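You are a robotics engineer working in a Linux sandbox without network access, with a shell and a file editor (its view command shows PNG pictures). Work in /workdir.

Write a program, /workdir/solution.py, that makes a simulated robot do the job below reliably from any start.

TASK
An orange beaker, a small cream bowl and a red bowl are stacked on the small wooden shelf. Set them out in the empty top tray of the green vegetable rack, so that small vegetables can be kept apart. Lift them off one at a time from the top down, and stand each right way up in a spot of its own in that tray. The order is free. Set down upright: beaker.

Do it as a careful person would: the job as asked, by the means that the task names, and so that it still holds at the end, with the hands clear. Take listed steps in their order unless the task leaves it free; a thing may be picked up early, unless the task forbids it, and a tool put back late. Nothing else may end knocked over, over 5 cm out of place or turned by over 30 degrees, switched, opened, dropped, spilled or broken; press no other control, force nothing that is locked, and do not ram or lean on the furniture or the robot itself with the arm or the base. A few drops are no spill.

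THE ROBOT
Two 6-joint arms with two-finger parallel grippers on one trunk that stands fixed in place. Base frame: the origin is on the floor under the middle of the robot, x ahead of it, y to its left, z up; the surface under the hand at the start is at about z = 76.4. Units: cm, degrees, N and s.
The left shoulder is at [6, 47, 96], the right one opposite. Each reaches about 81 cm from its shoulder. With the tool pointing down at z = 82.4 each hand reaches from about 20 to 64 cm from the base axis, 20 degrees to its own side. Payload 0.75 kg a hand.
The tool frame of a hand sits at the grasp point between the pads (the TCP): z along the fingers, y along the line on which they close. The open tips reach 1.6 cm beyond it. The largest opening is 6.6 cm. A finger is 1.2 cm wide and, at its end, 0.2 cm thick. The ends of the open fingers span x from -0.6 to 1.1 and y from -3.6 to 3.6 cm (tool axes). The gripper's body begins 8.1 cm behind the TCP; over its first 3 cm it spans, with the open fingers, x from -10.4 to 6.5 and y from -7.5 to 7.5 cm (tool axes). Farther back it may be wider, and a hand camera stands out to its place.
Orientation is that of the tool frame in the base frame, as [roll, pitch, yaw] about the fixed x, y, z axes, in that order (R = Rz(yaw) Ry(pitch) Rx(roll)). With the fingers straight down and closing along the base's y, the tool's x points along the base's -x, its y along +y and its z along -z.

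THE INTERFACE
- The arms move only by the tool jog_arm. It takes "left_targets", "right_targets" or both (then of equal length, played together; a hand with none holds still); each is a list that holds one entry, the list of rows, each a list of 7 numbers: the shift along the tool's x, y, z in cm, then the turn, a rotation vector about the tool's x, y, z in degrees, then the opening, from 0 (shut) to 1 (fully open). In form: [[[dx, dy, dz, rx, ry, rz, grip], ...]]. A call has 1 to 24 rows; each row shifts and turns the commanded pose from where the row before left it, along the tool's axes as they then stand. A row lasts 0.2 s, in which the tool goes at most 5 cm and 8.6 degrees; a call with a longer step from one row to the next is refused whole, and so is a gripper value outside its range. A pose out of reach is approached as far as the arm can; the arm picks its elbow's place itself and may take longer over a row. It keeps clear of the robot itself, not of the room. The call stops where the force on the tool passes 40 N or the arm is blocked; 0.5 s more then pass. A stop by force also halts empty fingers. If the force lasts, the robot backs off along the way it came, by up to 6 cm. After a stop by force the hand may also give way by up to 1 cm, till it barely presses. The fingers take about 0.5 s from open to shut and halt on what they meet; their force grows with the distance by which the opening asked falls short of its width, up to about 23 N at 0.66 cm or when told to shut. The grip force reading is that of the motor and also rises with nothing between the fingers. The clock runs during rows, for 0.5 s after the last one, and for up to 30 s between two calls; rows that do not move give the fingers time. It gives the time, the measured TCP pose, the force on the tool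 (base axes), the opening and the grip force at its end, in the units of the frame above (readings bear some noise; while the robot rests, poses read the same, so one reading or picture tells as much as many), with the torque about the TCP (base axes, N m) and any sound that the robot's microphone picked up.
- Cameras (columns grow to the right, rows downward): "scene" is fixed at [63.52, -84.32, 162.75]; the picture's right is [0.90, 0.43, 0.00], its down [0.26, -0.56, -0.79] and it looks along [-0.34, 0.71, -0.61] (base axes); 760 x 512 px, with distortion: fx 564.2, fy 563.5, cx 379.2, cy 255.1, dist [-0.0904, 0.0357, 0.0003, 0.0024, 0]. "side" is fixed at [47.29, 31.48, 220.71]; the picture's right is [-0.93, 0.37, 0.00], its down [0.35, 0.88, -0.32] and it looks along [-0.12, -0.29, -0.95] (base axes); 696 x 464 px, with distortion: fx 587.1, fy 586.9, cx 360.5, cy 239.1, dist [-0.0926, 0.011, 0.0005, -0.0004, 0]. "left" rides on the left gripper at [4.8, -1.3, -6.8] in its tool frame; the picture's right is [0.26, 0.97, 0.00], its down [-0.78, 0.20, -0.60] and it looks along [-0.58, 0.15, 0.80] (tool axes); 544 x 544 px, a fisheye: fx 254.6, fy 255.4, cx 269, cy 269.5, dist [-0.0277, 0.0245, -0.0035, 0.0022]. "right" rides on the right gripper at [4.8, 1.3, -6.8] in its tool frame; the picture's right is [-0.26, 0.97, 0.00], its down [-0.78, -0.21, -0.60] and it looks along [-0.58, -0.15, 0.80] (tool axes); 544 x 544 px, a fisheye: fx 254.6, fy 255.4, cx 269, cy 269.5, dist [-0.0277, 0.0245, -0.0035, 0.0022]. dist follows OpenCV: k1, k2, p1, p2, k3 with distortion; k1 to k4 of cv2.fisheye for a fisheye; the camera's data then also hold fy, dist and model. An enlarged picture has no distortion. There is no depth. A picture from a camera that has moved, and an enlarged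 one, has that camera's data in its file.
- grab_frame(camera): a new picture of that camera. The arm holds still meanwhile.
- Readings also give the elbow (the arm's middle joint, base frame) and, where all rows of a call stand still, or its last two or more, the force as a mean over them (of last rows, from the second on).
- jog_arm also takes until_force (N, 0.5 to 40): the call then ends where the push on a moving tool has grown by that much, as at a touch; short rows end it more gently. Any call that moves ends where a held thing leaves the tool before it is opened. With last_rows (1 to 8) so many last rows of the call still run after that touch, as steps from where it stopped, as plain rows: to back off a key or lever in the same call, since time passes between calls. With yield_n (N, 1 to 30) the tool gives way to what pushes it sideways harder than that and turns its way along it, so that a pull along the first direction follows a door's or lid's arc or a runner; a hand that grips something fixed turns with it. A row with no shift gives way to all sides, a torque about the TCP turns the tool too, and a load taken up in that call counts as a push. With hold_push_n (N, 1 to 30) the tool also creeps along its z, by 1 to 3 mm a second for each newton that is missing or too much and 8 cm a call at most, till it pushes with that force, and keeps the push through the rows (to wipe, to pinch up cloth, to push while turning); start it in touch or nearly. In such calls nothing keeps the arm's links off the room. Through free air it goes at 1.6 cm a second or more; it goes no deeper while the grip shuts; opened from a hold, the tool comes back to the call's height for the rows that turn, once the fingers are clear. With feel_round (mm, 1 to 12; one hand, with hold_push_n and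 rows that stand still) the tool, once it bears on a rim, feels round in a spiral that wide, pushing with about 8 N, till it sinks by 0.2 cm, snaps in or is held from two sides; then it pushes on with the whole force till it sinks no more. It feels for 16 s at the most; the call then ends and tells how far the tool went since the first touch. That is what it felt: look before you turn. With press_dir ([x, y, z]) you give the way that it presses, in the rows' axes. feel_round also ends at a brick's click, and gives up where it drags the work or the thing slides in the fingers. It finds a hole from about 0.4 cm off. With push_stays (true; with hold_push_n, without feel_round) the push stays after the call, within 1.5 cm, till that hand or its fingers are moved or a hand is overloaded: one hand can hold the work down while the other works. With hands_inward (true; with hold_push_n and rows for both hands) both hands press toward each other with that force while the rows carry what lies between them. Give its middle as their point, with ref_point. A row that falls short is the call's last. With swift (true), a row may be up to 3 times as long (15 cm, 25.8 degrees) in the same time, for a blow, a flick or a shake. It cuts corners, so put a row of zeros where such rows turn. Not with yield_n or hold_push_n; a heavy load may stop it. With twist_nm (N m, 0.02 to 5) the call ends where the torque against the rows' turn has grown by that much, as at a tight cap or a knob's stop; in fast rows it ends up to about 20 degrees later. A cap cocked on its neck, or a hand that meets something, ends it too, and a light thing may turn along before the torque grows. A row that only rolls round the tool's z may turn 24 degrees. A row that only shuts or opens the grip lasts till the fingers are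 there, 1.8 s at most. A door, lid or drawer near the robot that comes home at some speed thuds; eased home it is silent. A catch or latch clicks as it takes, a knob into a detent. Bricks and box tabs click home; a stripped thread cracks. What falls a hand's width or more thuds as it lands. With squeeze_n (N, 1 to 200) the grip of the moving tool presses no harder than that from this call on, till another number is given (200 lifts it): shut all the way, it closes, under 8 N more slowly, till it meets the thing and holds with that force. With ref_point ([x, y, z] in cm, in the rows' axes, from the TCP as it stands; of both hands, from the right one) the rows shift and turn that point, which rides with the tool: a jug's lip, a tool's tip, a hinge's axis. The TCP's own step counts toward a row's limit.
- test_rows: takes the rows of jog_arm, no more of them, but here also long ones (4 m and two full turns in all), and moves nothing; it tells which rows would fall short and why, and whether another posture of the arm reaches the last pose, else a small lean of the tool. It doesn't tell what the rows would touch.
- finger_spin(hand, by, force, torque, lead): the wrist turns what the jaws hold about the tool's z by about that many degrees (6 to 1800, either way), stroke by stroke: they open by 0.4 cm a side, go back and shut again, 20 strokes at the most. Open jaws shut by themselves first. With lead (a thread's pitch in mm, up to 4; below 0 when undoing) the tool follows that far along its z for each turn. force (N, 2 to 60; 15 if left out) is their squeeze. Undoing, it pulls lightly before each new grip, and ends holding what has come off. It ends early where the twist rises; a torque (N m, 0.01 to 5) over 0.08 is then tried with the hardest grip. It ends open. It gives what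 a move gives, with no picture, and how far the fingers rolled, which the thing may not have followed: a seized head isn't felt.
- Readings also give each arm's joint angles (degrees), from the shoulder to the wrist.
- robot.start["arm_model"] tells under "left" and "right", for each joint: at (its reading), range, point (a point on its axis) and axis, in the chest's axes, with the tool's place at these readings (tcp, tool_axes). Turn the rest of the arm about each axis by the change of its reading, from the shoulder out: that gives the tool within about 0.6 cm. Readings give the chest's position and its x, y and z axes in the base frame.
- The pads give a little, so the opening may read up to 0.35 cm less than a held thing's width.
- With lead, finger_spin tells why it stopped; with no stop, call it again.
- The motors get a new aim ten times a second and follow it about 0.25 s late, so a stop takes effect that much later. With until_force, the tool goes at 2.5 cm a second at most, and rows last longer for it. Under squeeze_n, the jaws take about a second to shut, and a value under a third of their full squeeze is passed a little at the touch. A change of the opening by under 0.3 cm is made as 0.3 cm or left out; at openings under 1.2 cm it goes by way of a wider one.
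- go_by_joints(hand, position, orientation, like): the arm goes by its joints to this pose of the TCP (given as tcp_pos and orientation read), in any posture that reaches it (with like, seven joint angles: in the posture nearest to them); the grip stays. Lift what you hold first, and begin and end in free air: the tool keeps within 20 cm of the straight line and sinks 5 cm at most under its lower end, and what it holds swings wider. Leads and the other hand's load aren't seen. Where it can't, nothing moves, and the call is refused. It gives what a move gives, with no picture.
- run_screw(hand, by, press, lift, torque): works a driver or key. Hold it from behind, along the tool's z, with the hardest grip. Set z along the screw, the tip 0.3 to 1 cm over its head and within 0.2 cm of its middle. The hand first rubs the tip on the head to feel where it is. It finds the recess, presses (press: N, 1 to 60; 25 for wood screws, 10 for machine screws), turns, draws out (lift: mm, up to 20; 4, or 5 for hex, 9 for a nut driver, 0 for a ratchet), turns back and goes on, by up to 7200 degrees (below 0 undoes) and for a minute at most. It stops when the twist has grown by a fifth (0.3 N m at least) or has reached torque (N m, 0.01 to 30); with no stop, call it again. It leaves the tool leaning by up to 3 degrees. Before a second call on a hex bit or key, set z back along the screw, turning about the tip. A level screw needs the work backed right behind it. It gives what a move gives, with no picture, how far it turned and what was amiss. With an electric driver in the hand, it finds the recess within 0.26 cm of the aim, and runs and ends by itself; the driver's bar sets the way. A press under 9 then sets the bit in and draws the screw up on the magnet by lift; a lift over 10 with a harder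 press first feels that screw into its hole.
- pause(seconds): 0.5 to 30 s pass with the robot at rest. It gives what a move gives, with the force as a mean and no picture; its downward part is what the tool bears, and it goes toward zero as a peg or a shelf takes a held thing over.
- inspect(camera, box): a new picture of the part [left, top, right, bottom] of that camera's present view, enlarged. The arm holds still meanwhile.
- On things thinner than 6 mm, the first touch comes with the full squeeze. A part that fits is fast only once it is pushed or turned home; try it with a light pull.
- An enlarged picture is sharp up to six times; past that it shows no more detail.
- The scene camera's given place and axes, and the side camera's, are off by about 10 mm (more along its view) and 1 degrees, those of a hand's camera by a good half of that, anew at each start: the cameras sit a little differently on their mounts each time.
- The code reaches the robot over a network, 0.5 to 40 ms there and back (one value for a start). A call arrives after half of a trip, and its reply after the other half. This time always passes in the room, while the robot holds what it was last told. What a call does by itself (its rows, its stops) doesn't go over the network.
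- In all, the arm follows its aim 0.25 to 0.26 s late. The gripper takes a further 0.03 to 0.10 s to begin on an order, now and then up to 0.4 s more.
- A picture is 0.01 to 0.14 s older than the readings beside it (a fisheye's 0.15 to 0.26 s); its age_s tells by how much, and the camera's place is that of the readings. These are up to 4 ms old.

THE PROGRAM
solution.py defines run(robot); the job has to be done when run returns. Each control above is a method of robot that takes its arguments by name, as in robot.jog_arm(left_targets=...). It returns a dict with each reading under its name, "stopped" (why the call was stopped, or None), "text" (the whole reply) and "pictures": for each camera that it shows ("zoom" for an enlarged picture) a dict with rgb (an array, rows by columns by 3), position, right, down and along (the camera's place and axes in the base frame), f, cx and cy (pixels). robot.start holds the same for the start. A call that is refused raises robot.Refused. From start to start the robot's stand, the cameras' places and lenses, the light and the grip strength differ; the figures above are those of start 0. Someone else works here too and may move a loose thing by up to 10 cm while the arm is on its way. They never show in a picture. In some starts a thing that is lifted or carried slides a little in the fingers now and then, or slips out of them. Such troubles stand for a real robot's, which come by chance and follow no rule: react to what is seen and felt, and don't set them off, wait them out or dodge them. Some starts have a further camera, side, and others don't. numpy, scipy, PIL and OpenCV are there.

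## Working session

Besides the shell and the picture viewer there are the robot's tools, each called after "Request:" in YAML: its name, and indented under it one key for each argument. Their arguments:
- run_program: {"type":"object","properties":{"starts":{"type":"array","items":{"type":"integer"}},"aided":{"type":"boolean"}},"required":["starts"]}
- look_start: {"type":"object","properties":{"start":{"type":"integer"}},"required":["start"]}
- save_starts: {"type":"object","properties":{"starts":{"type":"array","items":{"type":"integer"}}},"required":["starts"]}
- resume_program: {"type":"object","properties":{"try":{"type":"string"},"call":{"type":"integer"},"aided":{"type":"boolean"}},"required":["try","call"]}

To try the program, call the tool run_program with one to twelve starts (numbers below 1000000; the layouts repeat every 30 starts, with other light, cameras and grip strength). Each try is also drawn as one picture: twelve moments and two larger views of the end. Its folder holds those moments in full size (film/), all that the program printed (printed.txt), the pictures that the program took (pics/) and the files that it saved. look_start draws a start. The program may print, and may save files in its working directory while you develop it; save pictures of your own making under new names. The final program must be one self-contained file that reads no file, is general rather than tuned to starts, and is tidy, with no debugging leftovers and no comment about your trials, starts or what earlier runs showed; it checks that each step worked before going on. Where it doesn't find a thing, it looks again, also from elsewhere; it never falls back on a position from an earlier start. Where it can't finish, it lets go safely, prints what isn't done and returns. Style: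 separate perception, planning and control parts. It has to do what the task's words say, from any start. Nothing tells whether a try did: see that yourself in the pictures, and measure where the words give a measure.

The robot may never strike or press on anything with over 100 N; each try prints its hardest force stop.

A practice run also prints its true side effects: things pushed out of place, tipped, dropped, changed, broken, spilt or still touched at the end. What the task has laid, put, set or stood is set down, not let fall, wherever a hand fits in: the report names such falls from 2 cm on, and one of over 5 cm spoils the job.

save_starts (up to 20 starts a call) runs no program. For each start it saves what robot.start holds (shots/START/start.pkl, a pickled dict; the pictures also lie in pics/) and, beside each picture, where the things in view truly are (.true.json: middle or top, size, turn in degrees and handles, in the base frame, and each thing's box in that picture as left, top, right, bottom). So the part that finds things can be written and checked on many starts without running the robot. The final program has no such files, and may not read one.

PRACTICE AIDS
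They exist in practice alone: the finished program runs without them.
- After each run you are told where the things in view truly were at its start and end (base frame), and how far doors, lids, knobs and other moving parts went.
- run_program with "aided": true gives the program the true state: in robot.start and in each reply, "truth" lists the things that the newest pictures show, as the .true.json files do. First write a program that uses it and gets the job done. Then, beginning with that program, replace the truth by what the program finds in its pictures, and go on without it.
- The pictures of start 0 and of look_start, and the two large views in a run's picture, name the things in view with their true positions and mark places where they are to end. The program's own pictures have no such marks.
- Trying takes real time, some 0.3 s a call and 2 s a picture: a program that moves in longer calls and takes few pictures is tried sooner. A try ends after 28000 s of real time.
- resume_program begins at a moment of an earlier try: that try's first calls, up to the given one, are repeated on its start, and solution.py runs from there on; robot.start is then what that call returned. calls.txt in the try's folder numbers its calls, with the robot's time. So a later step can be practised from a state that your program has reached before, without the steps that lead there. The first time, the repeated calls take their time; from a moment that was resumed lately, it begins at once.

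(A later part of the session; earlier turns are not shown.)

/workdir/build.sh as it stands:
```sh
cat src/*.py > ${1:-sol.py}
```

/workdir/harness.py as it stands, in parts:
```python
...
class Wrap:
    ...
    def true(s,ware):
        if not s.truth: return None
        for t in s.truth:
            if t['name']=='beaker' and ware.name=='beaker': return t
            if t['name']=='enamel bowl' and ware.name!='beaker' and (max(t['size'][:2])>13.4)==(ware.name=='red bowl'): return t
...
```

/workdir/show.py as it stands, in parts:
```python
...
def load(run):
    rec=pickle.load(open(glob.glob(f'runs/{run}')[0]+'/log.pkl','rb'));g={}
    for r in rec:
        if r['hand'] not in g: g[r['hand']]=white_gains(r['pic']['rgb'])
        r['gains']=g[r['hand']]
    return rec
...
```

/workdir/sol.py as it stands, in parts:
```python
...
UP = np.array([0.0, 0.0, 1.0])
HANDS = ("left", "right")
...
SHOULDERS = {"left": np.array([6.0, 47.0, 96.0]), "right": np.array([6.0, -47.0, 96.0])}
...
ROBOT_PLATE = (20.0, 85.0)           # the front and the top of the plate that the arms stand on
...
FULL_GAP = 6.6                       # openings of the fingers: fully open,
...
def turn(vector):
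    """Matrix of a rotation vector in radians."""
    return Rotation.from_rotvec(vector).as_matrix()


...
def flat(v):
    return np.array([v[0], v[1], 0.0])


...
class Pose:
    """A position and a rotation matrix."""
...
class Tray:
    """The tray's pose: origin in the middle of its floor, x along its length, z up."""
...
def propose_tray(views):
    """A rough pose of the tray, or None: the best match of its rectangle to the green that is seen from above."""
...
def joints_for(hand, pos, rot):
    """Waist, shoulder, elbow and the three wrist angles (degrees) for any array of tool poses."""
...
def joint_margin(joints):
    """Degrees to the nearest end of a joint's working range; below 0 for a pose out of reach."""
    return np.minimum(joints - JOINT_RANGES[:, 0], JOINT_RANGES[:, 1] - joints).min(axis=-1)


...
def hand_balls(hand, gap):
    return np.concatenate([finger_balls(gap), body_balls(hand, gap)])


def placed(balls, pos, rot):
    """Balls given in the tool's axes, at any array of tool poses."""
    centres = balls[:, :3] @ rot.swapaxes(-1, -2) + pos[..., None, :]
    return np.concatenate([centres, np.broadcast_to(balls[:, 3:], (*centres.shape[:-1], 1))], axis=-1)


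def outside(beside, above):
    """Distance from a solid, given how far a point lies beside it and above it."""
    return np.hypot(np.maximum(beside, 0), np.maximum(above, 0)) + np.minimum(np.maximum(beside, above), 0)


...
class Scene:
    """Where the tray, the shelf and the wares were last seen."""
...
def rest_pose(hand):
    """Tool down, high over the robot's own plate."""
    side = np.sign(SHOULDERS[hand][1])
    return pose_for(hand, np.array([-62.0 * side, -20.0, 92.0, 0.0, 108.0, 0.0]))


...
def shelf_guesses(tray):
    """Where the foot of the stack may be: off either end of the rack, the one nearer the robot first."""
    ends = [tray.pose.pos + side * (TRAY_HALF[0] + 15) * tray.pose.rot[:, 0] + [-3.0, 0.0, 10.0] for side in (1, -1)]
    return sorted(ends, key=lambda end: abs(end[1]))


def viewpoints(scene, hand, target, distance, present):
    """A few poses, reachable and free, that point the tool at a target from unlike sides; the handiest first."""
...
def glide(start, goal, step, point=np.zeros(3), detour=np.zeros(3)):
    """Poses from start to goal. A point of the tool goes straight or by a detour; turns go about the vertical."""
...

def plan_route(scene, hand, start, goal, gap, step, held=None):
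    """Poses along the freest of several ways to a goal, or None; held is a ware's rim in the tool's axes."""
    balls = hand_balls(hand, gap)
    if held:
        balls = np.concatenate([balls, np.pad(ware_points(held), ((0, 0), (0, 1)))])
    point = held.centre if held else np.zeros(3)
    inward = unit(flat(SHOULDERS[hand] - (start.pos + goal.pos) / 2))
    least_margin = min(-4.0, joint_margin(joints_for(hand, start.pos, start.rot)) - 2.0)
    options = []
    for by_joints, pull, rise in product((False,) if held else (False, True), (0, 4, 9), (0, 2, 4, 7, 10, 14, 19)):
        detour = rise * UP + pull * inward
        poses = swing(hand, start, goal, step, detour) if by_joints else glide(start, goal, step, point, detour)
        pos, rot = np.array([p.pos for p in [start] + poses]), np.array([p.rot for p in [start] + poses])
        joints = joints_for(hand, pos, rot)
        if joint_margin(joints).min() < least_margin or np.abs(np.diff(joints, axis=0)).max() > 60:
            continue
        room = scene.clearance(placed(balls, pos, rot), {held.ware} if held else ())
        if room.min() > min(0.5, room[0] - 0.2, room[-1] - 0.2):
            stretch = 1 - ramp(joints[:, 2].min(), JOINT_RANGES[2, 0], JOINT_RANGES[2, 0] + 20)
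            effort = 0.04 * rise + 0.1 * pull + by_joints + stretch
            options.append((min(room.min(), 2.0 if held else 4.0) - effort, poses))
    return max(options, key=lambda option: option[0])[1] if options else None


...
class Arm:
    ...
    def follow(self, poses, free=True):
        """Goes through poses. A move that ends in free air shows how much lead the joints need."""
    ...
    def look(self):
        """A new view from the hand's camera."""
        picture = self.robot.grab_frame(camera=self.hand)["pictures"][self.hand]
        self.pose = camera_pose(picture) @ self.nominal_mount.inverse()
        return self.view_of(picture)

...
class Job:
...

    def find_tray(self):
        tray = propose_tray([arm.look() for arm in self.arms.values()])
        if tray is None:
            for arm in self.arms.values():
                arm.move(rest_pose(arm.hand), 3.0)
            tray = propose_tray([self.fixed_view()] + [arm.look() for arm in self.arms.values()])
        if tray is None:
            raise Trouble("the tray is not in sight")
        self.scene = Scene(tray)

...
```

```bash
cd /workdir && cp -r src src_bak6 && python3 - <<'EOF'
import re
p='src/20_planning.py'
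s=open(p).read()
s=s.replace('''def plan_route(scene, hand, start, goal, gap, step, held=None):''','''def way_back(hand, start):
    """Poses from among unknown things to over the robot's plate: upward and straight toward the hand's shoulder."""
    offset = start.pos - SHOULDERS[hand]
    front = ROBOT_PLATE[0] - SHOULDERS[hand][0]
    place = flat(SHOULDERS[hand] + offset * front / max(offset[0], front)) + rest_pose(hand).pos[2] * UP
    return glide(start, Pose(place, start.rot), 2.0, detour=2.0 * UP)


def plan_route(scene, hand, start, goal, gap, step, held=None):''')
open(p,'w').write(s)
p='src/40_job.py'
s=open(p).read()
s=s.replace('''    def find_tray(self):
        tray = propose_tray([arm.look() for arm in self.arms.values()])
        if tray is None:
''','''    def find_tray(self):
        """Looks for the tray from where the hands start, and draws them back from whatever they hang among."""
        tray = propose_tray([arm.look() for arm in self.arms.values()])
        for arm in self.arms.values():
            arm.follow(way_back(arm.hand, arm.pose))
        if tray is None:
''')
open(p,'w').write(s)
EOF
sh build.sh && cat > t40.py <<'EOF'
import pickle,glob,os,json,sys
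import numpy as np
from sol import *
def lantern_dist(balls,y0):
    p=balls[...,:3]
    d=outside(np.hypot(p[...,0]-42,p[...,1]-(y0+23))-4.1,p[...,2]-121.8)-balls[...,3]
    return d.min()
seen=set()
for d in sorted(glob.glob('shots/*'),key=lambda s:int(os.path.basename(s))):
    s=pickle.load(open(d+'/start.pkl','rb'))
    t=json.load(open(d+'/pics/000_scene.true.json'))['things']
    y0=[x for x in t if 'tray' in x['name']][0]['top'][1]+44
    tray=Tray(Pose(np.array([42,y0-44,76.4]),turn(np.radians(90)*UP)))
    out=[]
    poses={h:Pose(np.array(s[h+'_tcp_pos']),Rotation.from_euler('xyz',s[h+'_orientation'],degrees=True).as_matrix()) for h in HANDS}
    key=(y0,)+tuple(np.round(poses['left'].pos/3))+tuple(np.round(poses['right'].pos/6))
    if key in seen: continue
    seen.add(key)
    for h in HANDS:
        w=way_back(h,poses[h])
        pos,rot=np.array([p.pos for p in [poses[h]]+w]),np.array([p.rot for p in [poses[h]]+w])
        jm=joint_margin(joints_for(h,pos,rot))
        b=placed(hand_balls(h,FULL_GAP),pos,rot)
        out.append('%s %s->%s jm0 %.0f min %.0f'%(h[0],np.round(pos[0]).astype(int),np.round(pos[-1]).astype(int),jm[0],jm.min()))
        if h=='left':
            sc=Scene(tray); sc.stack_foot=shelf_guesses(tray)[0]
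            vp=viewpoints(sc,h,sc.stack_foot+10*UP,15.0,w[-1])
            r=plan_route(sc,h,w[-1],vp[0],FULL_GAP,3.0)
            b2=placed(hand_balls(h,FULL_GAP),np.array([p.pos for p in r]),np.array([p.rot for p in r]))
            out.append('lantern %.1f/%.1f/%.1f'%(lantern_dist(b[:1],y0),lantern_dist(b[1:],y0),lantern_dist(b2,y0)))
    print(os.path.basename(d),int(y0),' '.join(out))
EOF
python3 t40.py
```

```text
0 13 l [ 28   7 113]->[ 20  22 116] jm0 5 min 5 lantern 20.3/12.4/12.2 r [ 28 -22 113]->[ 20 -31 116] jm0 18 min 11
1 23 l [ 27  11 113]->[ 20  23 116] jm0 12 min 10 lantern 26.3/19.2/10.3 r [ 27 -12 113]->[ 20 -23 116] jm0 13 min 10
2 18 l [ 28   9 113]->[ 20  22 116] jm0 9 min 8 lantern 23.3/15.6/9.7 r [ 26 -13 113]->[ 20 -23 116] jm0 15 min 11
3 13 l [ 30  47 116]->[ 20  47 116] jm0 13 min 6 lantern 5.0/6.0/7.1 r [ 32 -27 113]->[ 20 -36 116] jm0 18 min 10
4 23 l [ 27   9 113]->[ 20  22 116] jm0 10 min 9 lantern 27.4/19.5/10.3 r [ 27 -11 113]->[ 20 -23 116] jm0 12 min 10
5 18 l [ 27  11 113]->[ 20  23 116] jm0 13 min 10 lantern 21.6/15.2/9.7 r [ 30 -18 116]->[ 20 -31 116] jm0 9 min 7
6 13 l [ 30  47 116]->[ 20  47 116] jm0 13 min 6 lantern 5.0/6.0/7.1 r [ 31 -18 113]->[ 20 -30 116] jm0 16 min 11
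7 23 l [ 25  14 116]->[ 20  23 116] jm0 8 min 6 lantern 24.6/18.9/10.3 r [ 27 -10 113]->[ 20 -22 116] jm0 10 min 9
8 18 l [ 28   7 113]->[ 20  22 116] jm0 4 min 4 lantern 25.0/16.1/9.7 r [ 31 -17 113]->[ 20 -30 116] jm0 15 min 11
10 23 l [ 27  11 113]->[ 20  23 116] jm0 12 min 10 lantern 26.4/19.2/10.3 r [ 28  -9 113]->[ 20 -22 116] jm0 9 min 8
11 18 l [ 28   8 113]->[ 20  22 116] jm0 7 min 7 lantern 24.2/15.8/9.7 r [ 29 -20 113]->[ 20 -31 116] jm0 17 min 11
12 13 l [ 28   6 113]->[ 20  21 116] jm0 -4 min -4 lantern 21.2/12.8/12.5 r [ 30 -19 113]->[ 20 -31 116] jm0 16 min 11
13 23 l [ 26  12 113]->[ 20  23 116] jm0 13 min 11 lantern 25.6/19.1/10.3 r [ 27 -10 116]->[ 20 -23 116] jm0 5 min 5
16 23 l [ 27  10 113]->[ 20  23 116] jm0 11 min 10 lantern 26.7/19.2/10.3 r [ 28  -8 113]->[ 20 -22 116] jm0 8 min 8
19 23 l [ 26  14 113]->[ 20  23 116] jm0 15 min 11 lantern 24.5/18.8/10.3 r [ 26 -12 113]->[ 20 -23 116] jm0 14 min 11
24 18 l [ 28   6 113]->[ 20  22 116] jm0 2 min 2 lantern 25.3/16.2/9.7 r [ 26 -12 113]->[ 20 -23 116] jm0 13 min 11
29 18 l [ 27  11 113]->[ 20  23 116] jm0 13 min 10 lantern 21.8/15.2/9.7 r [ 26 -13 113]->[ 20 -23 116] jm0 15 min 11
30 13 l [ 30  47 116]->[ 20  47 116] jm0 13 min 6 lantern 5.0/6.0/7.1 r [ 32 -27 113]->[ 20 -36 116] jm0 18 min 10
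1002 13 l [ 40  47 113]->[ 20  47 116] jm0 19 min 8 lantern -0.8/0.1/7.1 r [ 31 -18 113]->[ 20 -30 116] jm0 16 min 11
5006 18 l [ 28   6 113]->[ 20  21 116] jm0 -4 min -4 lantern 25.8/16.4/9.7 r [ 26 -14 113]->[ 20 -23 116] jm0 15 min 11
5016 13 l [ 28   8 113]->[ 20  22 116] jm0 7 min 7 lantern 19.6/12.3/12.1 r [ 32 -27 113]->[ 20 -36 116] jm0 18 min 10
5023 23 l [ 31  17 113]->[ 20  30 116] jm0 15 min 11 lantern 19.2/13.5/10.3 r [ 27 -11 113]->[ 20 -23 116] jm0 12 min 10
5025 13 l [ 29   6 113]->[ 20  21 116] jm0 -6 min -6 lantern 21.3/12.8/12.5 r [ 28 -22 113]->[ 20 -31 116] jm0 18 min 11
5043 13 l [ 28   8 113]->[ 20  22 116] jm0 7 min 7 lantern 19.8/12.3/12.1 r [ 28 -21 116]->[ 20 -31 116] jm0 13 min 10
5047 23 l [ 31  17 113]->[ 20  30 116] jm0 15 min 11 lantern 19.0/13.4/10.3 r [ 28  -8 113]->[ 20 -22 116] jm0 8 min 8
5049 13 l [ 29   5 113]->[ 20  21 116] jm0 -7 min -7 lantern 21.5/12.8/12.6 r [ 30 -19 113]->[ 20 -31 116] jm0 17 min 11
5055 13 l [ 28   6 113]->[ 20  21 116] jm0 1 min 1 lantern 20.8/12.6/12.4 r [ 31 -28 113]->[ 20 -36 116] jm0 18 min 10
5061 23 l [ 27  10 116]->[ 20  23 116] jm0 5 min 5 lantern 26.9/19.3/10.3 r [ 27 -11 113]->[ 20 -23 116] jm0 12 min 10
5091 23 l [ 27  10 113]->[ 20  23 116] jm0 11 min 9 lantern 26.7/19.3/10.3 r [ 27 -10 115]->[ 20 -23 116] jm0 4 min 4
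```

```bash
cd /workdir && cp dev_stub.py solution.py && cat dev_stub.py && cat lg.sh
```

```text
import sys; sys.path.insert(0,'/workdir')
from harness import run
# lg.sh RUN [pattern] : compact log
grep -v '^        err' runs/$1/log.txt | sed -e 's/  */ /g' -e 's/\[ /[/g' | cut -c1-${2:-190}
```

Request:
run_program:
  starts: [1002,5022,5049,5023]

```text
start 1002: the program ran to its end; ended at 194 s after 156 calls; force stops 0; side effects: none; picture: runs/040_start1002/film.png
truly, at the start (base frame, cm): beaker middle [39.0, 13.0, 92.9], turned -90.0 degrees; top vegetable tray top [42.0, -31.0, 76.4], turned -90.0 degrees; enamel bowl middle [39.0, 13.0, 90.0], turned -90.0 degrees; enamel bowl middle [39.0, 13.0, 89.5], turned -90.0 degrees; rechargeable lantern middle [42.0, 36.0, 111.8], turned -90.0 degrees; orange lantern button middle [37.6, 36.0, 104.9], slid to -0.0 (shut 0.0, open 0.3); battery charge switch middle [31.8, 51.0, 93.0], turned to -0.0 degrees (shut 0.0, open 50.0); backup power switch middle [31.8, 57.0, 93.0], turned to -0.0 degrees (shut 0.0, open 50.0); meter key clear middle [53.6, 29.5, 125.4], slid to -0.0 (shut 0.0, open 0.3); geyser thermostat middle [53.9, 70.0, 108.5], turned to 70.0 degrees (shut 0.0, open 140.0); meter key seven middle [53.6, 29.5, 129.1], slid to -0.0 (shut 0.0, open 0.3); meter key zero middle [53.6, 26.0, 125.4], slid to -0.0 (shut 0.0, open 0.3); laundry breaker middle [51.2, 52.2, 139.5], turned to 50.0 degrees (shut 0.0, open 50.0); meter key eight middle [53.6, 26.0, 129.1], slid to -0.0 (shut 0.0, open 0.3); meter key four middle [53.6, 29.5, 132.8], slid to -0.0 (shut 0.0, open 0.3); meter key enter middle [53.6, 22.5, 125.4], slid to -0.0 (shut 0.0, open 0.3)
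truly, at the end (base frame, cm): beaker middle [42.3, -50.7, 81.4], turned 159.0 degrees; top vegetable tray top [42.0, -31.0, 76.4], turned -90.0 degrees; enamel bowl middle [42.0, -35.8, 79.2], turned 136.0 degrees; enamel bowl middle [42.3, -16.1, 79.4], turned -115.0 degrees; orange lantern button middle [37.6, 36.0, 104.9], slid to -0.0 (shut 0.0, open 0.3); rechargeable lantern middle [42.0, 36.0, 111.8], turned -90.0 degrees; meter key zero middle [53.6, 26.0, 125.4], slid to -0.0 (shut 0.0, open 0.3); meter key clear middle [53.6, 29.5, 125.4], slid to -0.0 (shut 0.0, open 0.3); meter key enter middle [53.6, 22.5, 125.4], slid to -0.0 (shut 0.0, open 0.3); meter key eight middle [53.6, 26.0, 129.1], slid to -0.0 (shut 0.0, open 0.3); meter key seven middle [53.6, 29.5, 129.1], slid to -0.0 (shut 0.0, open 0.3); meter key nine middle [53.6, 22.5, 129.1], slid to -0.0 (shut 0.0, open 0.3); meter key five middle [53.6, 26.0, 132.8], slid to -0.0 (shut 0.0, open 0.3); meter key four middle [53.6, 29.5, 132.8], slid to -0.0 (shut 0.0, open 0.3); meter key six middle [53.6, 22.5, 132.8], slid to -0.0 (shut 0.0, open 0.3); meter key two middle [53.6, 26.0, 136.5], slid to -0.0 (shut 0.0, open 0.3)
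truly, parts that move: orange lantern button slides from 0 (shut) to 3 (open) mm: -0 at the start, -0 to -0 on the way, -0 at the end; battery charge switch turns from 0 (shut) to 50 (open) degrees: -0 at the start, -0 to -0 on the way, -0 at the end; backup power switch turns from 0 (shut) to 50 (open) degrees: -0 at the start, -0 to -0 on the way, -0 at the end; meter key clear slides from 0 (shut) to 3 (open) mm: -0 at the start, -0 to -0 on the way, -0 at the end; geyser thermostat turns from 0 (shut) to 140 (open) degrees: 70 at the start, 70 to 70 on the way, 70 at the end; meter key seven slides from 0 (shut) to 3 (open) mm: -0 at the start, -0 to -0 on the way, -0 at the end; meter key zero slides from 0 (shut) to 3 (open) mm: -0 at the start, -0 to -0 on the way, -0 at the end; laundry breaker turns from 0 (shut) to 50 (open) degrees: 50 at the start, 50 to 50 on the way, 50 at the end
Done.

start 5022: the program ran to its end; ended at 194 s after 162 calls; force stops 0; side effects: none; picture: runs/040_start5022/film.png
truly, at the start (base frame, cm): beaker middle [39.0, 13.0, 92.9], turned -90.0 degrees; top vegetable tray top [42.0, -31.0, 76.4], turned -90.0 degrees; enamel bowl middle [39.0, 13.0, 90.0], turned -90.0 degrees; enamel bowl middle [39.0, 13.0, 89.5], turned -90.0 degrees; rechargeable lantern middle [42.0, 36.0, 111.8], turned -90.0 degrees; orange lantern button middle [37.6, 36.0, 104.9], slid to -0.0 (shut 0.0, open 0.3); battery charge switch middle [31.8, 51.0, 93.0], turned to -0.0 degrees (shut 0.0, open 50.0); backup power switch middle [31.8, 57.0, 93.0], turned to -0.0 degrees (shut 0.0, open 50.0); meter key clear middle [53.6, 29.5, 125.4], slid to -0.0 (shut 0.0, open 0.3); geyser thermostat middle [53.9, 70.0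, 108.5], turned to 70.0 degrees (shut 0.0, open 140.0); meter key seven middle [53.6, 29.5, 129.1], slid to -0.0 (shut 0.0, open 0.3); meter key zero middle [53.6, 26.0, 125.4], slid to -0.0 (shut 0.0, open 0.3); meter key eight middle [53.6, 26.0, 129.1], slid to -0.0 (shut 0.0, open 0.3); meter key four middle [53.6, 29.5, 132.8], slid to -0.0 (shut 0.0, open 0.3); meter key enter middle [53.6, 22.5, 125.4], slid to -0.0 (shut 0.0, open 0.3); meter key five middle [53.6, 26.0, 132.8], slid to -0.0 (shut 0.0, open 0.3)
truly, at the end (base frame, cm): beaker middle [42.5, -50.6, 81.4], turned 164.0 degrees; top vegetable tray top [42.0, -31.0, 76.4], turned -90.0 degrees; enamel bowl middle [42.7, -35.2, 79.2], turned 150.0 degrees; enamel bowl middle [42.5, -15.4, 79.4], turned -113.0 degrees; orange lantern button middle [37.6, 36.0, 104.9], slid to -0.0 (shut 0.0, open 0.3); rechargeable lantern middle [42.0, 36.0, 111.8], turned -90.0 degrees; meter key zero middle [53.6, 26.0, 125.4], slid to -0.0 (shut 0.0, open 0.3); meter key clear middle [53.6, 29.5, 125.4], slid to -0.0 (shut 0.0, open 0.3); meter key enter middle [53.6, 22.5, 125.4], slid to -0.0 (shut 0.0, open 0.3); meter key eight middle [53.6, 26.0, 129.1], slid to -0.0 (shut 0.0, open 0.3); meter key seven middle [53.6, 29.5, 129.1], slid to -0.0 (shut 0.0, open 0.3); meter key nine middle [53.6, 22.5, 129.1], slid to -0.0 (shut 0.0, open 0.3); meter key five middle [53.6, 26.0, 132.8], slid to -0.0 (shut 0.0, open 0.3); meter key four middle [53.6, 29.5, 132.8], slid to -0.0 (shut 0.0, open 0.3); meter key six middle [53.6, 22.5, 132.8], slid to -0.0 (shut 0.0, open 0.3); meter key two middle [53.6, 26.0, 136.5], slid to -0.0 (shut 0.0, open 0.3)
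truly, parts that move: orange lantern button slides from 0 (shut) to 3 (open) mm: -0 at the start, -0 to -0 on the way, -0 at the end; battery charge switch turns from 0 (shut) to 50 (open) degrees: -0 at the start, -0 to -0 on the way, -0 at the end; backup power switch turns from 0 (shut) to 50 (open) degrees: -0 at the start, -0 to -0 on the way, -0 at the end; meter key clear slides from 0 (shut) to 3 (open) mm: -0 at the start, -0 to -0 on the way, -0 at the end; geyser thermostat turns from 0 (shut) to 140 (open) degrees: 70 at the start, 70 to 70 on the way, 70 at the end; meter key seven slides from 0 (shut) to 3 (open) mm: -0 at the start, -0 to -0 on the way, -0 at the end; meter key zero slides from 0 (shut) to 3 (open) mm: -0 at the start, -0 to -0 on the way, -0 at the end; meter key eight slides from 0 (shut) to 3 (open) mm: -0 at the start, -0 to -0 on the way, -0 at the end
Done.

start 5049: the program ran to its end; ended at 205 s after 165 calls; force stops 0; side effects: none; picture: runs/040_start5049/film.png
truly, at the start (base frame, cm): beaker middle [39.0, 13.0, 92.9], turned -90.0 degrees; top vegetable tray top [42.0, -31.0, 76.4], turned -90.0 degrees; enamel bowl middle [39.0, 13.0, 90.0], turned -90.0 degrees; enamel bowl middle [39.0, 13.0, 89.5], turned -90.0 degrees; meter key enter middle [53.6, 22.5, 125.4], slid to -0.0 (shut 0.0, open 0.3); orange lantern button middle [37.6, 36.0, 104.9], slid to -0.0 (shut 0.0, open 0.3); rechargeable lantern middle [42.0, 36.0, 111.8], turned -90.0 degrees; kitchen light switch middle [57.8, 10.0, 130.0], turned to 50.0 degrees (shut 0.0, open 50.0); meter key nine middle [53.6, 22.5, 129.1], slid to -0.0 (shut 0.0, open 0.3); meter key zero middle [53.6, 26.0, 125.4], slid to -0.0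 (shut 0.0, open 0.3); green lantern button middle [50.1, 20.5, 89.5], slid to -0.0 (shut 0.0, open 0.3); rechargeable lantern middle [54.5, 20.5, 96.4], turned -90.0 degrees; meter key eight middle [53.6, 26.0, 129.1], slid to -0.0 (shut 0.0, open 0.3); meter key six middle [53.6, 22.5, 132.8], slid to -0.0 (shut 0.0, open 0.3); meter key clear middle [53.6, 29.5, 125.4], slid to -0.0 (shut 0.0, open 0.3); meter key five middle [53.6, 26.0, 132.8], slid to -0.0 (shut 0.0, open 0.3)
truly, at the end (base frame, cm): beaker middle [42.0, -50.8, 81.4], turned 156.0 degrees; top vegetable tray top [42.0, -31.0, 76.4], turned -90.0 degrees; enamel bowl middle [42.5, -35.3, 79.2], turned 164.0 degrees; enamel bowl middle [42.4, -15.8, 79.4], turned -129.0 degrees; orange lantern button middle [37.6, 36.0, 104.9], slid to -0.0 (shut 0.0, open 0.3); rechargeable lantern middle [42.0, 36.0, 111.8], turned -90.0 degrees; meter key zero middle [53.6, 26.0, 125.4], slid to -0.0 (shut 0.0, open 0.3); meter key clear middle [53.6, 29.5, 125.4], slid to -0.0 (shut 0.0, open 0.3); meter key enter middle [53.6, 22.5, 125.4], slid to -0.0 (shut 0.0, open 0.3); meter key eight middle [53.6, 26.0, 129.1], slid to -0.0 (shut 0.0, open 0.3); meter key seven middle [53.6, 29.5, 129.1], slid to -0.0 (shut 0.0, open 0.3); meter key nine middle [53.6, 22.5, 129.1], slid to -0.0 (shut 0.0, open 0.3); meter key five middle [53.6, 26.0, 132.8], slid to -0.0 (shut 0.0, open 0.3); meter key four middle [53.6, 29.5, 132.8], slid to -0.0 (shut 0.0, open 0.3); meter key six middle [53.6, 22.5, 132.8], slid to -0.0 (shut 0.0, open 0.3); meter key two middle [53.6, 26.0, 136.5], slid to -0.0 (shut 0.0, open 0.3)
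truly, parts that move: meter key enter slides from 0 (shut) to 3 (open) mm: -0 at the start, -0 to -0 on the way, -0 at the end; orange lantern button slides from 0 (shut) to 3 (open) mm: -0 at the start, -0 to -0 on the way, -0 at the end; kitchen light switch turns from 0 (shut) to 50 (open) degrees: 50 at the start, 50 to 50 on the way, 50 at the end; meter key nine slides from 0 (shut) to 3 (open) mm: -0 at the start, -0 to -0 on the way, -0 at the end; meter key zero slides from 0 (shut) to 3 (open) mm: -0 at the start, -0 to -0 on the way, -0 at the end; green lantern button slides from 0 (shut) to 3 (open) mm: -0 at the start, -0 to -0 on the way, -0 at the end; meter key eight slides from 0 (shut) to 3 (open) mm: -0 at the start, -0 to -0 on the way, -0 at the end; meter key six slides from 0 (shut) to 3 (open) mm: -0 at the start, -0 to -0 on the way, -0 at the end
Moved: the beaker is no longer where its grip was planned
Done.

start 5023: the program ran to its end; ended at 257 s after 211 calls; force stops 0; side effects: none; picture: runs/040_start5023/film.png
truly, at the start (base frame, cm): beaker middle [39.0, 23.0, 92.9], turned -90.0 degrees; top vegetable tray top [42.0, -21.0, 76.4], turned -90.0 degrees; enamel bowl middle [39.0, 23.0, 90.0], turned -90.0 degrees; enamel bowl middle [39.0, 23.0, 89.5], turned -90.0 degrees; meter key enter middle [53.6, 32.5, 125.4], slid to -0.0 (shut 0.0, open 0.3); orange lantern button middle [37.6, 46.0, 104.9], slid to -0.0 (shut 0.0, open 0.3); rechargeable lantern middle [42.0, 46.0, 111.8], turned -90.0 degrees; kitchen light switch middle [57.8, 20.0, 130.0], turned to 50.0 degrees (shut 0.0, open 50.0); meter key nine middle [53.6, 32.5, 129.1], slid to -0.0 (shut 0.0, open 0.3); green lantern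 button middle [50.1, 30.5, 89.5], slid to -0.0 (shut 0.0, open 0.3); rechargeable lantern middle [54.5, 30.5, 96.4], turned -90.0 degrees; meter key six middle [53.6, 32.5, 132.8], slid to -0.0 (shut 0.0, open 0.3); meter key three middle [53.6, 32.5, 136.5], slid to -0.0 (shut 0.0, open 0.3); meter key two middle [53.6, 36.0, 136.5], slid to -0.0 (shut 0.0, open 0.3); galley light switch middle [57.8, 20.0, 142.0], turned to 50.0 degrees (shut 0.0, open 50.0)
truly, at the end (base frame, cm): beaker middle [42.2, -39.3, 81.4], turned -91.0 degrees; top vegetable tray top [42.0, -21.0, 76.4], turned -90.0 degrees; enamel bowl middle [41.9, -23.8, 79.2], turned -129.0 degrees; enamel bowl middle [43.7, -6.3, 79.4], turned -132.0 degrees; orange lantern button middle [37.6, 46.0, 104.9], slid to -0.0 (shut 0.0, open 0.3); rechargeable lantern middle [42.0, 46.0, 111.8], turned -90.0 degrees; meter key enter middle [53.6, 32.5, 125.4], slid to -0.0 (shut 0.0, open 0.3); meter key nine middle [53.6, 32.5, 129.1], slid to -0.0 (shut 0.0, open 0.3); meter key six middle [53.6, 32.5, 132.8], slid to -0.0 (shut 0.0, open 0.3); meter key three middle [53.6, 32.5, 136.5], slid to -0.0 (shut 0.0, open 0.3); green lantern button middle [50.1, 30.5, 89.5], slid to -0.0 (shut 0.0, open 0.3); meter key two middle [53.6, 36.0, 136.5], slid to -0.0 (shut 0.0, open 0.3); kitchen light switch middle [57.8, 20.0, 130.0], turned to 50.0 degrees (shut 0.0, open 50.0); rechargeable lantern middle [54.5, 30.5, 96.4], turned -90.0 degrees
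truly, parts that move: meter key enter slides from 0 (shut) to 3 (open) mm: -0 at the start, -0 to -0 on the way, -0 at the end; orange lantern button slides from 0 (shut) to 3 (open) mm: -0 at the start, -0 to -0 on the way, -0 at the end; kitchen light switch turns from 0 (shut) to 50 (open) degrees: 50 at the start, 50 to 50 on the way, 50 at the end; meter key nine slides from 0 (shut) to 3 (open) mm: -0 at the start, -0 to -0 on the way, -0 at the end; green lantern button slides from 0 (shut) to 3 (open) mm: -0 at the start, -0 to -0 on the way, -0 at the end; meter key six slides from 0 (shut) to 3 (open) mm: -0 at the start, -0 to -0 on the way, -0 at the end; meter key three slides from 0 (shut) to 3 (open) mm: -0 at the start, -0 to -0 on the way, -0 at the end; meter key two slides from 0 (shut) to 3 (open) mm: -0 at the start, -0 to -0 on the way, -0 at the end
Moved: the beaker is no longer where its grip was planned
Done.
```

```bash
cd /workdir && cat harness.py && sh lg.sh 040_start5049 | head -60
```

```text
"""dev wrapper: logs calls, estimates and truth to log.txt / log.pkl"""
import sys,pickle,time,traceback,numpy as np
sys.path.insert(0,'/workdir')
import sol
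np.set_printoptions(precision=2,suppress=True,linewidth=200)
class Wrap:
    def __init__(s,robot):
        s.r=robot;s.start=robot.start;s.Refused=robot.Refused;s.f=open('log.txt','w');s.n=0;s.np=0;s.truth=robot.start.get('truth');s.rec=[];s.clock=0;s.worst=0;s.text=''
    def say(s,*a): print(*a,file=s.f,flush=True)
    def __getattr__(s,name):
        def call(**kw):
            r=getattr(s.r,name)(**kw);s.n+=1
            if r.get('truth') and r.get('pictures'): s.truth=r['truth']
            if r.get('pictures'): s.np+=1
            if name=='jog_arm':
                h=[k for k in kw if k.endswith('_targets')][0][:-8];s.clock=r['clock']
                snd=[l for l in r['text'].split('\n') if 'out of reach' in l or 'sound' in l or 'hear' in l or 'thud' in l]
                s.say(f"  #{s.n} t{r['clock']:.0f} {h} rows {len(kw[h+'_targets'][0])}{' PUSH' if 'hold_push_n' in kw else ''} p",np.array(r[h+'_tcp_pos']),'gap',r[h+'_finger_gap'],'gf',r[h+'_grasp_force'],'F',np.array(r[h+'_ft_force']),r['stopped'] or '',*snd)
                s.text=r['text']
            else: s.say(f"  #{s.n} {name}",kw.get('camera',''),'pic',s.np)
            return r
        return call
    def true(s,ware):
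        if not s.truth: return None
        for t in s.truth:
            if t['name']=='beaker' and ware.name=='beaker': return t
            if t['name']=='enamel bowl' and ware.name!='beaker' and (max(t['size'][:2])>13.4)==(ware.name=='red bowl'): return t
def run(robot,main=None):
    W=Wrap(robot);t0=time.time()
    def patch(obj,name,after):
        f=getattr(obj,name)
        def g(*a,**k):
            r=f(*a,**k);after(r,*a,**k);return r
        setattr(obj,name,g)
    arms=[];patch(sol.Arm,'__init__',lambda r,self,*a:arms.append(self));last=[None]
    def seen(view,self,*a,**k):
        last[0]=self;W.rec.append(dict(n=W.n,hand=self.hand,tool=(self.pose.pos,self.pose.rot),cam=(view.pose.pos,view.pose.rot),gap=self.gap,pic=a[0],truth=W.truth,rims=[]))
    patch(sol.Arm,'view_of',seen)
    def rimlog(r,view,guess,*a,**k):
        ware=getattr(guess,'ware',guess);t=W.true(ware);W.rec[-1]['cam']=(view.pose.pos,view.pose.rot)
        W.rec[-1]['rims'].append((ware.name,None if r is None else (r.centre,r.axis,r.support,r.extent),(guess.centre,guess.axis) if guess is not ware else None))
        if r is None: W.say('   RIM',ware.name,'NONE',t and t['centre']);return
        loc=r.moved(last[0].pose.inverse())
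        W.say('   RIM',ware.name,r.centre,f'tilt {r.tilt:.1f} sup {r.support:.2f} ext {r.extent:.2f} pinch',sol.pinch_point(loc),loc.axis,'' if not t else f"true {np.array(t['centre'])} tilt {t['tilt']}")
    patch(sol,'sight_rim',rimlog)
    patch(sol,'sight_held',lambda r,view,tool,held:rimlog(r and r.moved(tool),view,held.moved(tool)))
    patch(sol,'refine_tray',lambda r,*a,**k:W.say('   TRAY',r[0].pose.pos,round(sol.bearing(r[0].pose.rot[:,0]),1),np.degrees(sol.turn_vector(r[1])),round(r[2],2)))
    patch(sol,'plan_grip',lambda r,scene,rim,*a,**k:W.say('PLAN',rim.ware.name,r))
    patch(sol,'sight_fallen',lambda r,view,ware,g:(W.say('   FALLEN'),rimlog(r,view,ware)))
    patch(sol,'plan_put',lambda r,*a,**k:sys._getframe(2).f_code.co_name!='plan_grip' and W.say('PUT',r and (r[0].spot.centre,round(float(r[0].score),2))))
    patch(sol.Arm,'follow',lambda r,self,poses,*a,**k:W.say('        err',self.pose.pos-poses[-1].pos,round(self.pose.distance(poses[-1])[1],1),'lead',self.lead[:,1:3].T.ravel(),'elbow',round(self._joints(self.pose)[2])))
    def sent(r,self,*a):
        d=self.aim.distance(self.pose);W.worst=np.maximum(getattr(W,'worst',0),d)
        if d[0]>3.5 or d[1]>5: W.say('   DESYNC',d,repr(W.text))
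    patch(sol.Arm,'_send',sent)
    pr=print
    sol.print=lambda *a:(W.say('PRINT',*a),pr(*a))
    try: (main or sol.run)(W)
    except Exception as e:
        W.say(traceback.format_exc());print('EXC',repr(e))
    finally:
        W.say('mounts',[(a.hand,a.mount.pos-a.nominal_mount.pos,round(a.mount_agreement,2)) for a in arms],'real s',round(time.time()-t0),'worst lag',getattr(W,'worst',0))
        pickle.dump(W.rec,open('log.pkl','wb'))
 #1 grab_frame left pic 1
 #2 grab_frame right pic 2
 #3 t4 left rows 13 p [19.9 21.33 115.58] gap 6.59 gf 0.0 F [8.7 -13.6 12.3] 
 #4 t7 right rows 11 p [19.94 -30.77 115.6 ] gap 6.59 gf 0.0 F [7.6 7.6 9.9] 
 #5 t9 right rows 8 p [39.09 -29.9 108.87] gap 6.59 gf 0.1 F [-11.7 -4.6 -6.2] 
 #6 grab_frame right pic 3
 TRAY [41.54 -31.86 76.47] 88.3 [-1.28 -0.28 0. ] 110.4
 RIM beaker NONE None
 RIM cream bowl NONE None
 RIM red bowl NONE None
 #7 t12 left rows 11 p [35.95 10.44 110.65] gap 6.59 gf 0.2 F [-1.7 1.2 3.8] 
 #8 grab_frame left pic 4
 RIM beaker [39.39 13.24 98.44] tilt 0.6 sup 0.99 ext 0.99 pinch [0.6 -0.55 12.5 ] [-0.24 -0.01 -0.97] 
 RIM cream bowl [39.65 13.43 93.03] tilt 2.7 sup 0.88 ext 0.59 pinch [0.12 -2.67 18.35] [-0.21 -0.04 -0.98] 
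 RIM red bowl [39.62 13.42 93.15] tilt 2.1 sup 0.99 ext 0.85 pinch [-0.06 -4.09 18.35] [-0.23 -0.04 -0.97] 
PLAN beaker Grip(hand='left', azimuth=165, lean=20)
 #9 t20 left rows 24 p [35.97 13.55 104.23] gap 2.18 gf 0.1 F [-12.4 18.9 -7.5] 
 #10 t20 left rows 1 p [35.99 13.52 104.27] gap 2.18 gf 0.1 F [-11.9 18.2 -8.2] 
 #11 grab_frame left pic 5
 RIM beaker [39.22 13.1 98.5 ] tilt 2.7 sup 0.98 ext 0.73 pinch [0.39 0.05 6.27] [0.31 0.05 -0.95] 
 #12 t22 left rows 5 p [35.35 13.47 100.88] gap 2.18 gf 0.0 F [13. -20.1 5.4] 
 #13 grab_frame left pic 6
 RIM beaker [39.12 12.96 98.72] tilt 1.6 sup 0.87 ext 0.56 pinch [0.36 0.24 2.46] [0.35 0.08 -0.93] 
 #14 t23 left rows 2 p [35.36 13.43 101.23] gap 2.18 gf 0.1 F [-10.4 17.7 -7.4] 
 #15 t25 left rows 5 p [35.54 13.4 99.56] gap 2.18 gf 0.1 F [-4.9 7.7 -0.3] 
 #16 t26 left rows 6 p [35.67 13.36 97.64] gap 2.18 gf 0.0 F [1.4 -4.2 7.1] 
 #17 grab_frame left pic 7
 RIM beaker [38.96 12.81 98.6 ] tilt 3.2 sup 0.79 ext 0.48 pinch [0.47 0.04 -0.79] [0.33 0.07 -0.94] 
 #18 t27 left rows 1 p [35.66 13.38 97.32] gap 2.18 gf 0.0 F [0.5 -4. 6.6] 
 #19 t29 left rows 3 p [35.69 13.41 97.19] gap 0.47 gf 23.0 F [7. -12. 13.7] 
 #20 grab_frame left pic 8
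 RIM beaker [38.82 12.93 98.38] tilt 6.3 sup 0.88 ext 0.38 pinch [0.41 -0.12 -0.77] [0.38 -0.02 -0.92] 
 #21 t32 left rows 12 p [35.65 13.4 104.44] gap 0.47 gf 22.9 F [-1.6 3.9 -10.5] 
 #22 grab_frame left pic 9
 RIM beaker [38.69 12.92 105.96] tilt 4.1 sup 0.90 ext 0.39 pinch [0.46 -0.16 -1.33] [0.41 0.04 -0.91] 
 #23 grab_frame right pic 10
 TRAY [41.39 -32.05 76.55] 88.3 [-1.45 -0.34 0. ] 111.2
PUT (array([36. , -10.88, 86.55]), 0.09)
 #24 t38 left rows 24 p [36.71 -1.21 100.46] gap 0.47 gf 23.4 F [-12.3 21.7 -6.2] 
 #25 t40 left rows 9 p [37.58 -7.76 93.84] gap 0.47 gf 23.1 F [-13.3 20.9 -2.7] 
 #26 grab_frame left pic 11
 RIM beaker [35.34 -10.23 94.95] tilt 3.6 sup 0.94 ext 0.40 pinch [0.45 -0.13 -1.04] [0.36 0.03 -0.93] 
 TRAY [41.7 -31.11 76.63] 88.6 [-1.29 1.36 0. ] 43.2
 #27 t42 left rows 8 p [38.27 -7.33 88.59] gap 0.47 gf 22.9 F [-9.8 16.9 1.3] 
 #28 grab_frame left pic 12
 RIM beaker [36.07 -9.91 89.68] tilt 1.2 sup 0.92 ext 0.40 pinch [0.46 -0.11 -0.99] [0.38 0.02 -0.93] 
 #29 t43 left rows 1 p [38.34 -7.44 88.37] gap 0.47 gf 22.9 F [-7.6 10.5 2.6] 
 #30 t44 left rows 1 p [38.38 -7.55 88.3 ] gap 0.47 gf 23.2 F [-2.6 4.8 3.9] 
 #31 t45 left rows 1 p [38.48 -7.62 88.1 ] gap 0.47 gf 22.9 F [1.9 -5.9 5.6] 
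 #32 t45 left rows 1 p [38.46 -7.62 87.79] gap 0.47 gf 23.1 F [3.1 -5.9 5.9] 
 #33 t46 left rows 1 p [38.47 -7.66 87.47] gap 0.47 gf 22.7 F [2.5 -6.2 6. ] 
 #34 t47 left rows 1 p [38.45 -7.6 87.13] gap 0.47 gf 23.1 F [1.2 -3.8 4.7] 
 #35 t48 left rows 1 p [38.47 -7.67 86.94] gap 0.47 gf 22.9 F [3.3 -5.2 6.8] 
 #36 t48 left rows 1 p [38.45 -7.63 86.62] gap 0.47 gf 23.3 F [2.5 -5. 6.4] 
 #37 t49 left rows 1 p [38.47 -7.63 86.35] gap 0.47 gf 22.9 F [3.5 -5.4 5.1] 
 #38 t50 left rows 1 p [38.5 -7.68 86.07] gap 0.47 gf 23.0 F [2.3 -5.7 6.8] 
 #39 t50 left rows 1 p [38.49 -7.72 85.78] gap 0.47 gf 22.9 F [2.8 -6.1 6. ] 
 #40 t51 left rows 1 p [38.52 -7.71 85.45] gap 0.47 gf 22.8 F [0.3 -3.1 5.5] 
 #41 t52 left rows 1 p [38.57 -7.76 85.43] gap 0.47 gf 23.0 F [8.9 -14.1 11.1] 
 #42 t53 left rows 1 p [38.55 -7.75 85.42] gap 0.47 gf 22.8 F [0.5 -0.6 5.4] 
```

```bash
cd /workdir && sh lg.sh 040_start5049 | grep -n -B8 -A14 'PRINT Moved' | cut -c1-150; echo ------; sh lg.sh 040_start5023 | grep -B6 -A12 'PRINT Moved'| cut -c1-150; echo; for d in runs/*/log.txt; do r=$(grep -m1 'RIM red bowl \[' $d | sed -e 's/  */ /g' -e 's/\[ /[/' | cut -c14-38); echo "$r"; done | tr -d '[]' | awk '{printf "%d,%d\n",$1+0.5,$2+0.5}' | sort | uniq -c
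```

```text
70- #48 t63 left rows 24 p [21.7 18.66 110.21] gap 6.55 gf 0.0 F [6.5 -13.7 7.3] 
71- #49 t65 left rows 8 p [16.88 26.5 116.05] gap 6.55 gf 0.2 F [6.1 -10.7 10.3] 
72- #50 t70 right rows 20 p [33.15 -10.73 92.74] gap 2.18 gf 0.1 F [-8.5 -12.6 -0.5] 
73- #51 grab_frame right pic 16
74- RIM beaker [36.56 -10.68 86.61] tilt 1.1 sup 1.00 ext 0.87 pinch [0.36 0.67 6.03] [0. -0.09 -1. ] 
75- #52 t71 right rows 5 p [32.91 -11.13 89.67] gap 2.18 gf 0.0 F [0.1 2.3 6.6] 
76- #53 grab_frame right pic 17
77- RIM beaker [41.42 -14.21 86.49] tilt 1.7 sup 0.99 ext 0.99 pinch [3.19 -4.27 3.36] [0.02 -0.08 -1. ] 
78:PRINT Moved: the beaker is no longer where its grip was planned
79- #54 t76 right rows 20 p [40.59 -31.14 109.67] gap 6.59 gf 0.0 F [0.3 0.4 -8.2] 
80- #55 grab_frame right pic 18
81- TRAY [41.4 -31.84 76.58] 87.8 [-1.37 -0.25 0. ] 115.2
82- RIM beaker [41.9 -14.07 86.11] tilt 0.8 sup 1.00 ext 1.00 pinch [1.2 13.19 23.74] [-0.13 0.02 -0.99] 
83- RIM cream bowl NONE None
84- RIM red bowl NONE None
85- #56 t80 left rows 17 p [36.91 15.81 110.81] gap 6.55 gf 0.0 F [1.9 -2.6 8.3] 
86- #57 grab_frame left pic 19
87- RIM cream bowl [39.6 13.81 92.88] tilt 2.7 sup 1.00 ext 1.00 pinch [-4.12 -1.26 19.72] [-0.27 0.03 -0.96] 
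88- RIM red bowl [39.59 13.91 92.89] tilt 1.8 sup 1.00 ext 1.00 pinch [-5.37 -1.61 19.95] [-0.26 0.03 -0.96] 
89-PLAN beaker Grip(hand='right', azimuth=165, lean=0)
90- #58 t86 left rows 18 p [17.22 26.24 115.98] gap 6.55 gf 0.0 F [6.2 -10. 12.2] 
91- #59 t89 right rows 15 p [38.53 -12.69 91.95] gap 2.18 gf 0.0 F [-10.1 -12.7 0.1] 
92- #60 grab_frame right pic 20
------
 RIM beaker [37.54 -1.29 86.98] tilt 1.7 sup 0.95 ext 0.76 pinch [0.41 -0.5 3.87] [0. 0.14 -0.99] 
PLAN beaker Grip(hand='right', azimuth=195, lean=0)
 #45 t63 left rows 15 p [16.78 26.41 116.1 ] gap 6.58 gf 0.1 F [1.6 -1. -8.4] 
 #46 t68 right rows 20 p [34.02 -1.76 93.1 ] gap 2.22 gf 0.1 F [-11.4 -21.3 -2.8] 
 #47 grab_frame right pic 16
 RIM beaker [43.04 -0.54 86.53] tilt 1.7 sup 0.99 ext 0.96 pinch [0.85 -5.03 6.88] [0.01 -0.11 -0.99] 
PRINT Moved: the beaker is no longer where its grip was planned
 #48 t73 right rows 20 p [40.97 -20.73 109.57] gap 6.6 gf 0.2 F [1.1 0.6 -8.3] 
 #49 grab_frame right pic 17
 TRAY [41.39 -21.81 76.66] 88.4 [-1.82 -0.54 0. ] 102.4
 RIM beaker [46.99 0.1 86.21] tilt 1.3 sup 1.00 ext 1.00 pinch [-2.86 17.23 23.81] [-0.13 0.02 -0.99] 
 RIM cream bowl NONE None
 RIM red bowl NONE None
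 #50 t78 left rows 16 p [38.82 22.77 111.59] gap 6.58 gf 0.1 F [-5.8 4.2 -3.9] 
 #51 grab_frame left pic 18
 RIM cream bowl [39.16 22.58 92.92] tilt 2.3 sup 1.00 ext 1.00 pinch [-1.89 -5.2 18.64] [0.03 -0. -1. ] 
 RIM red bowl [39.2 22.65 93.02] tilt 2.1 sup 0.99 ext 0.99 pinch [-5.73 -3.54 18.62] [0.01 -0.02 -1. ] 
PLAN beaker Grip(hand='right', azimuth=255, lean=-10)
 #52 t83 left rows 16 p [17.19 26.11 115.57] gap 6.58 gf 0.0 F [7.1 -9.7 6.1] 

      7 0,0
      2 37,19
      2 37,22
      3 38,12
      3 38,13
      2 38,16
      5 38,17
     12 38,18
      9 38,23
      1 38,24
      1 39,12
      5 39,13
      1 39,14
      3 39,17
      5 39,18
      7 39,19
      5 39,20
      2 39,22
     10 39,23
      6 39,24
      5 40,12
      5 40,13
      4 40,14
      1 40,23
```

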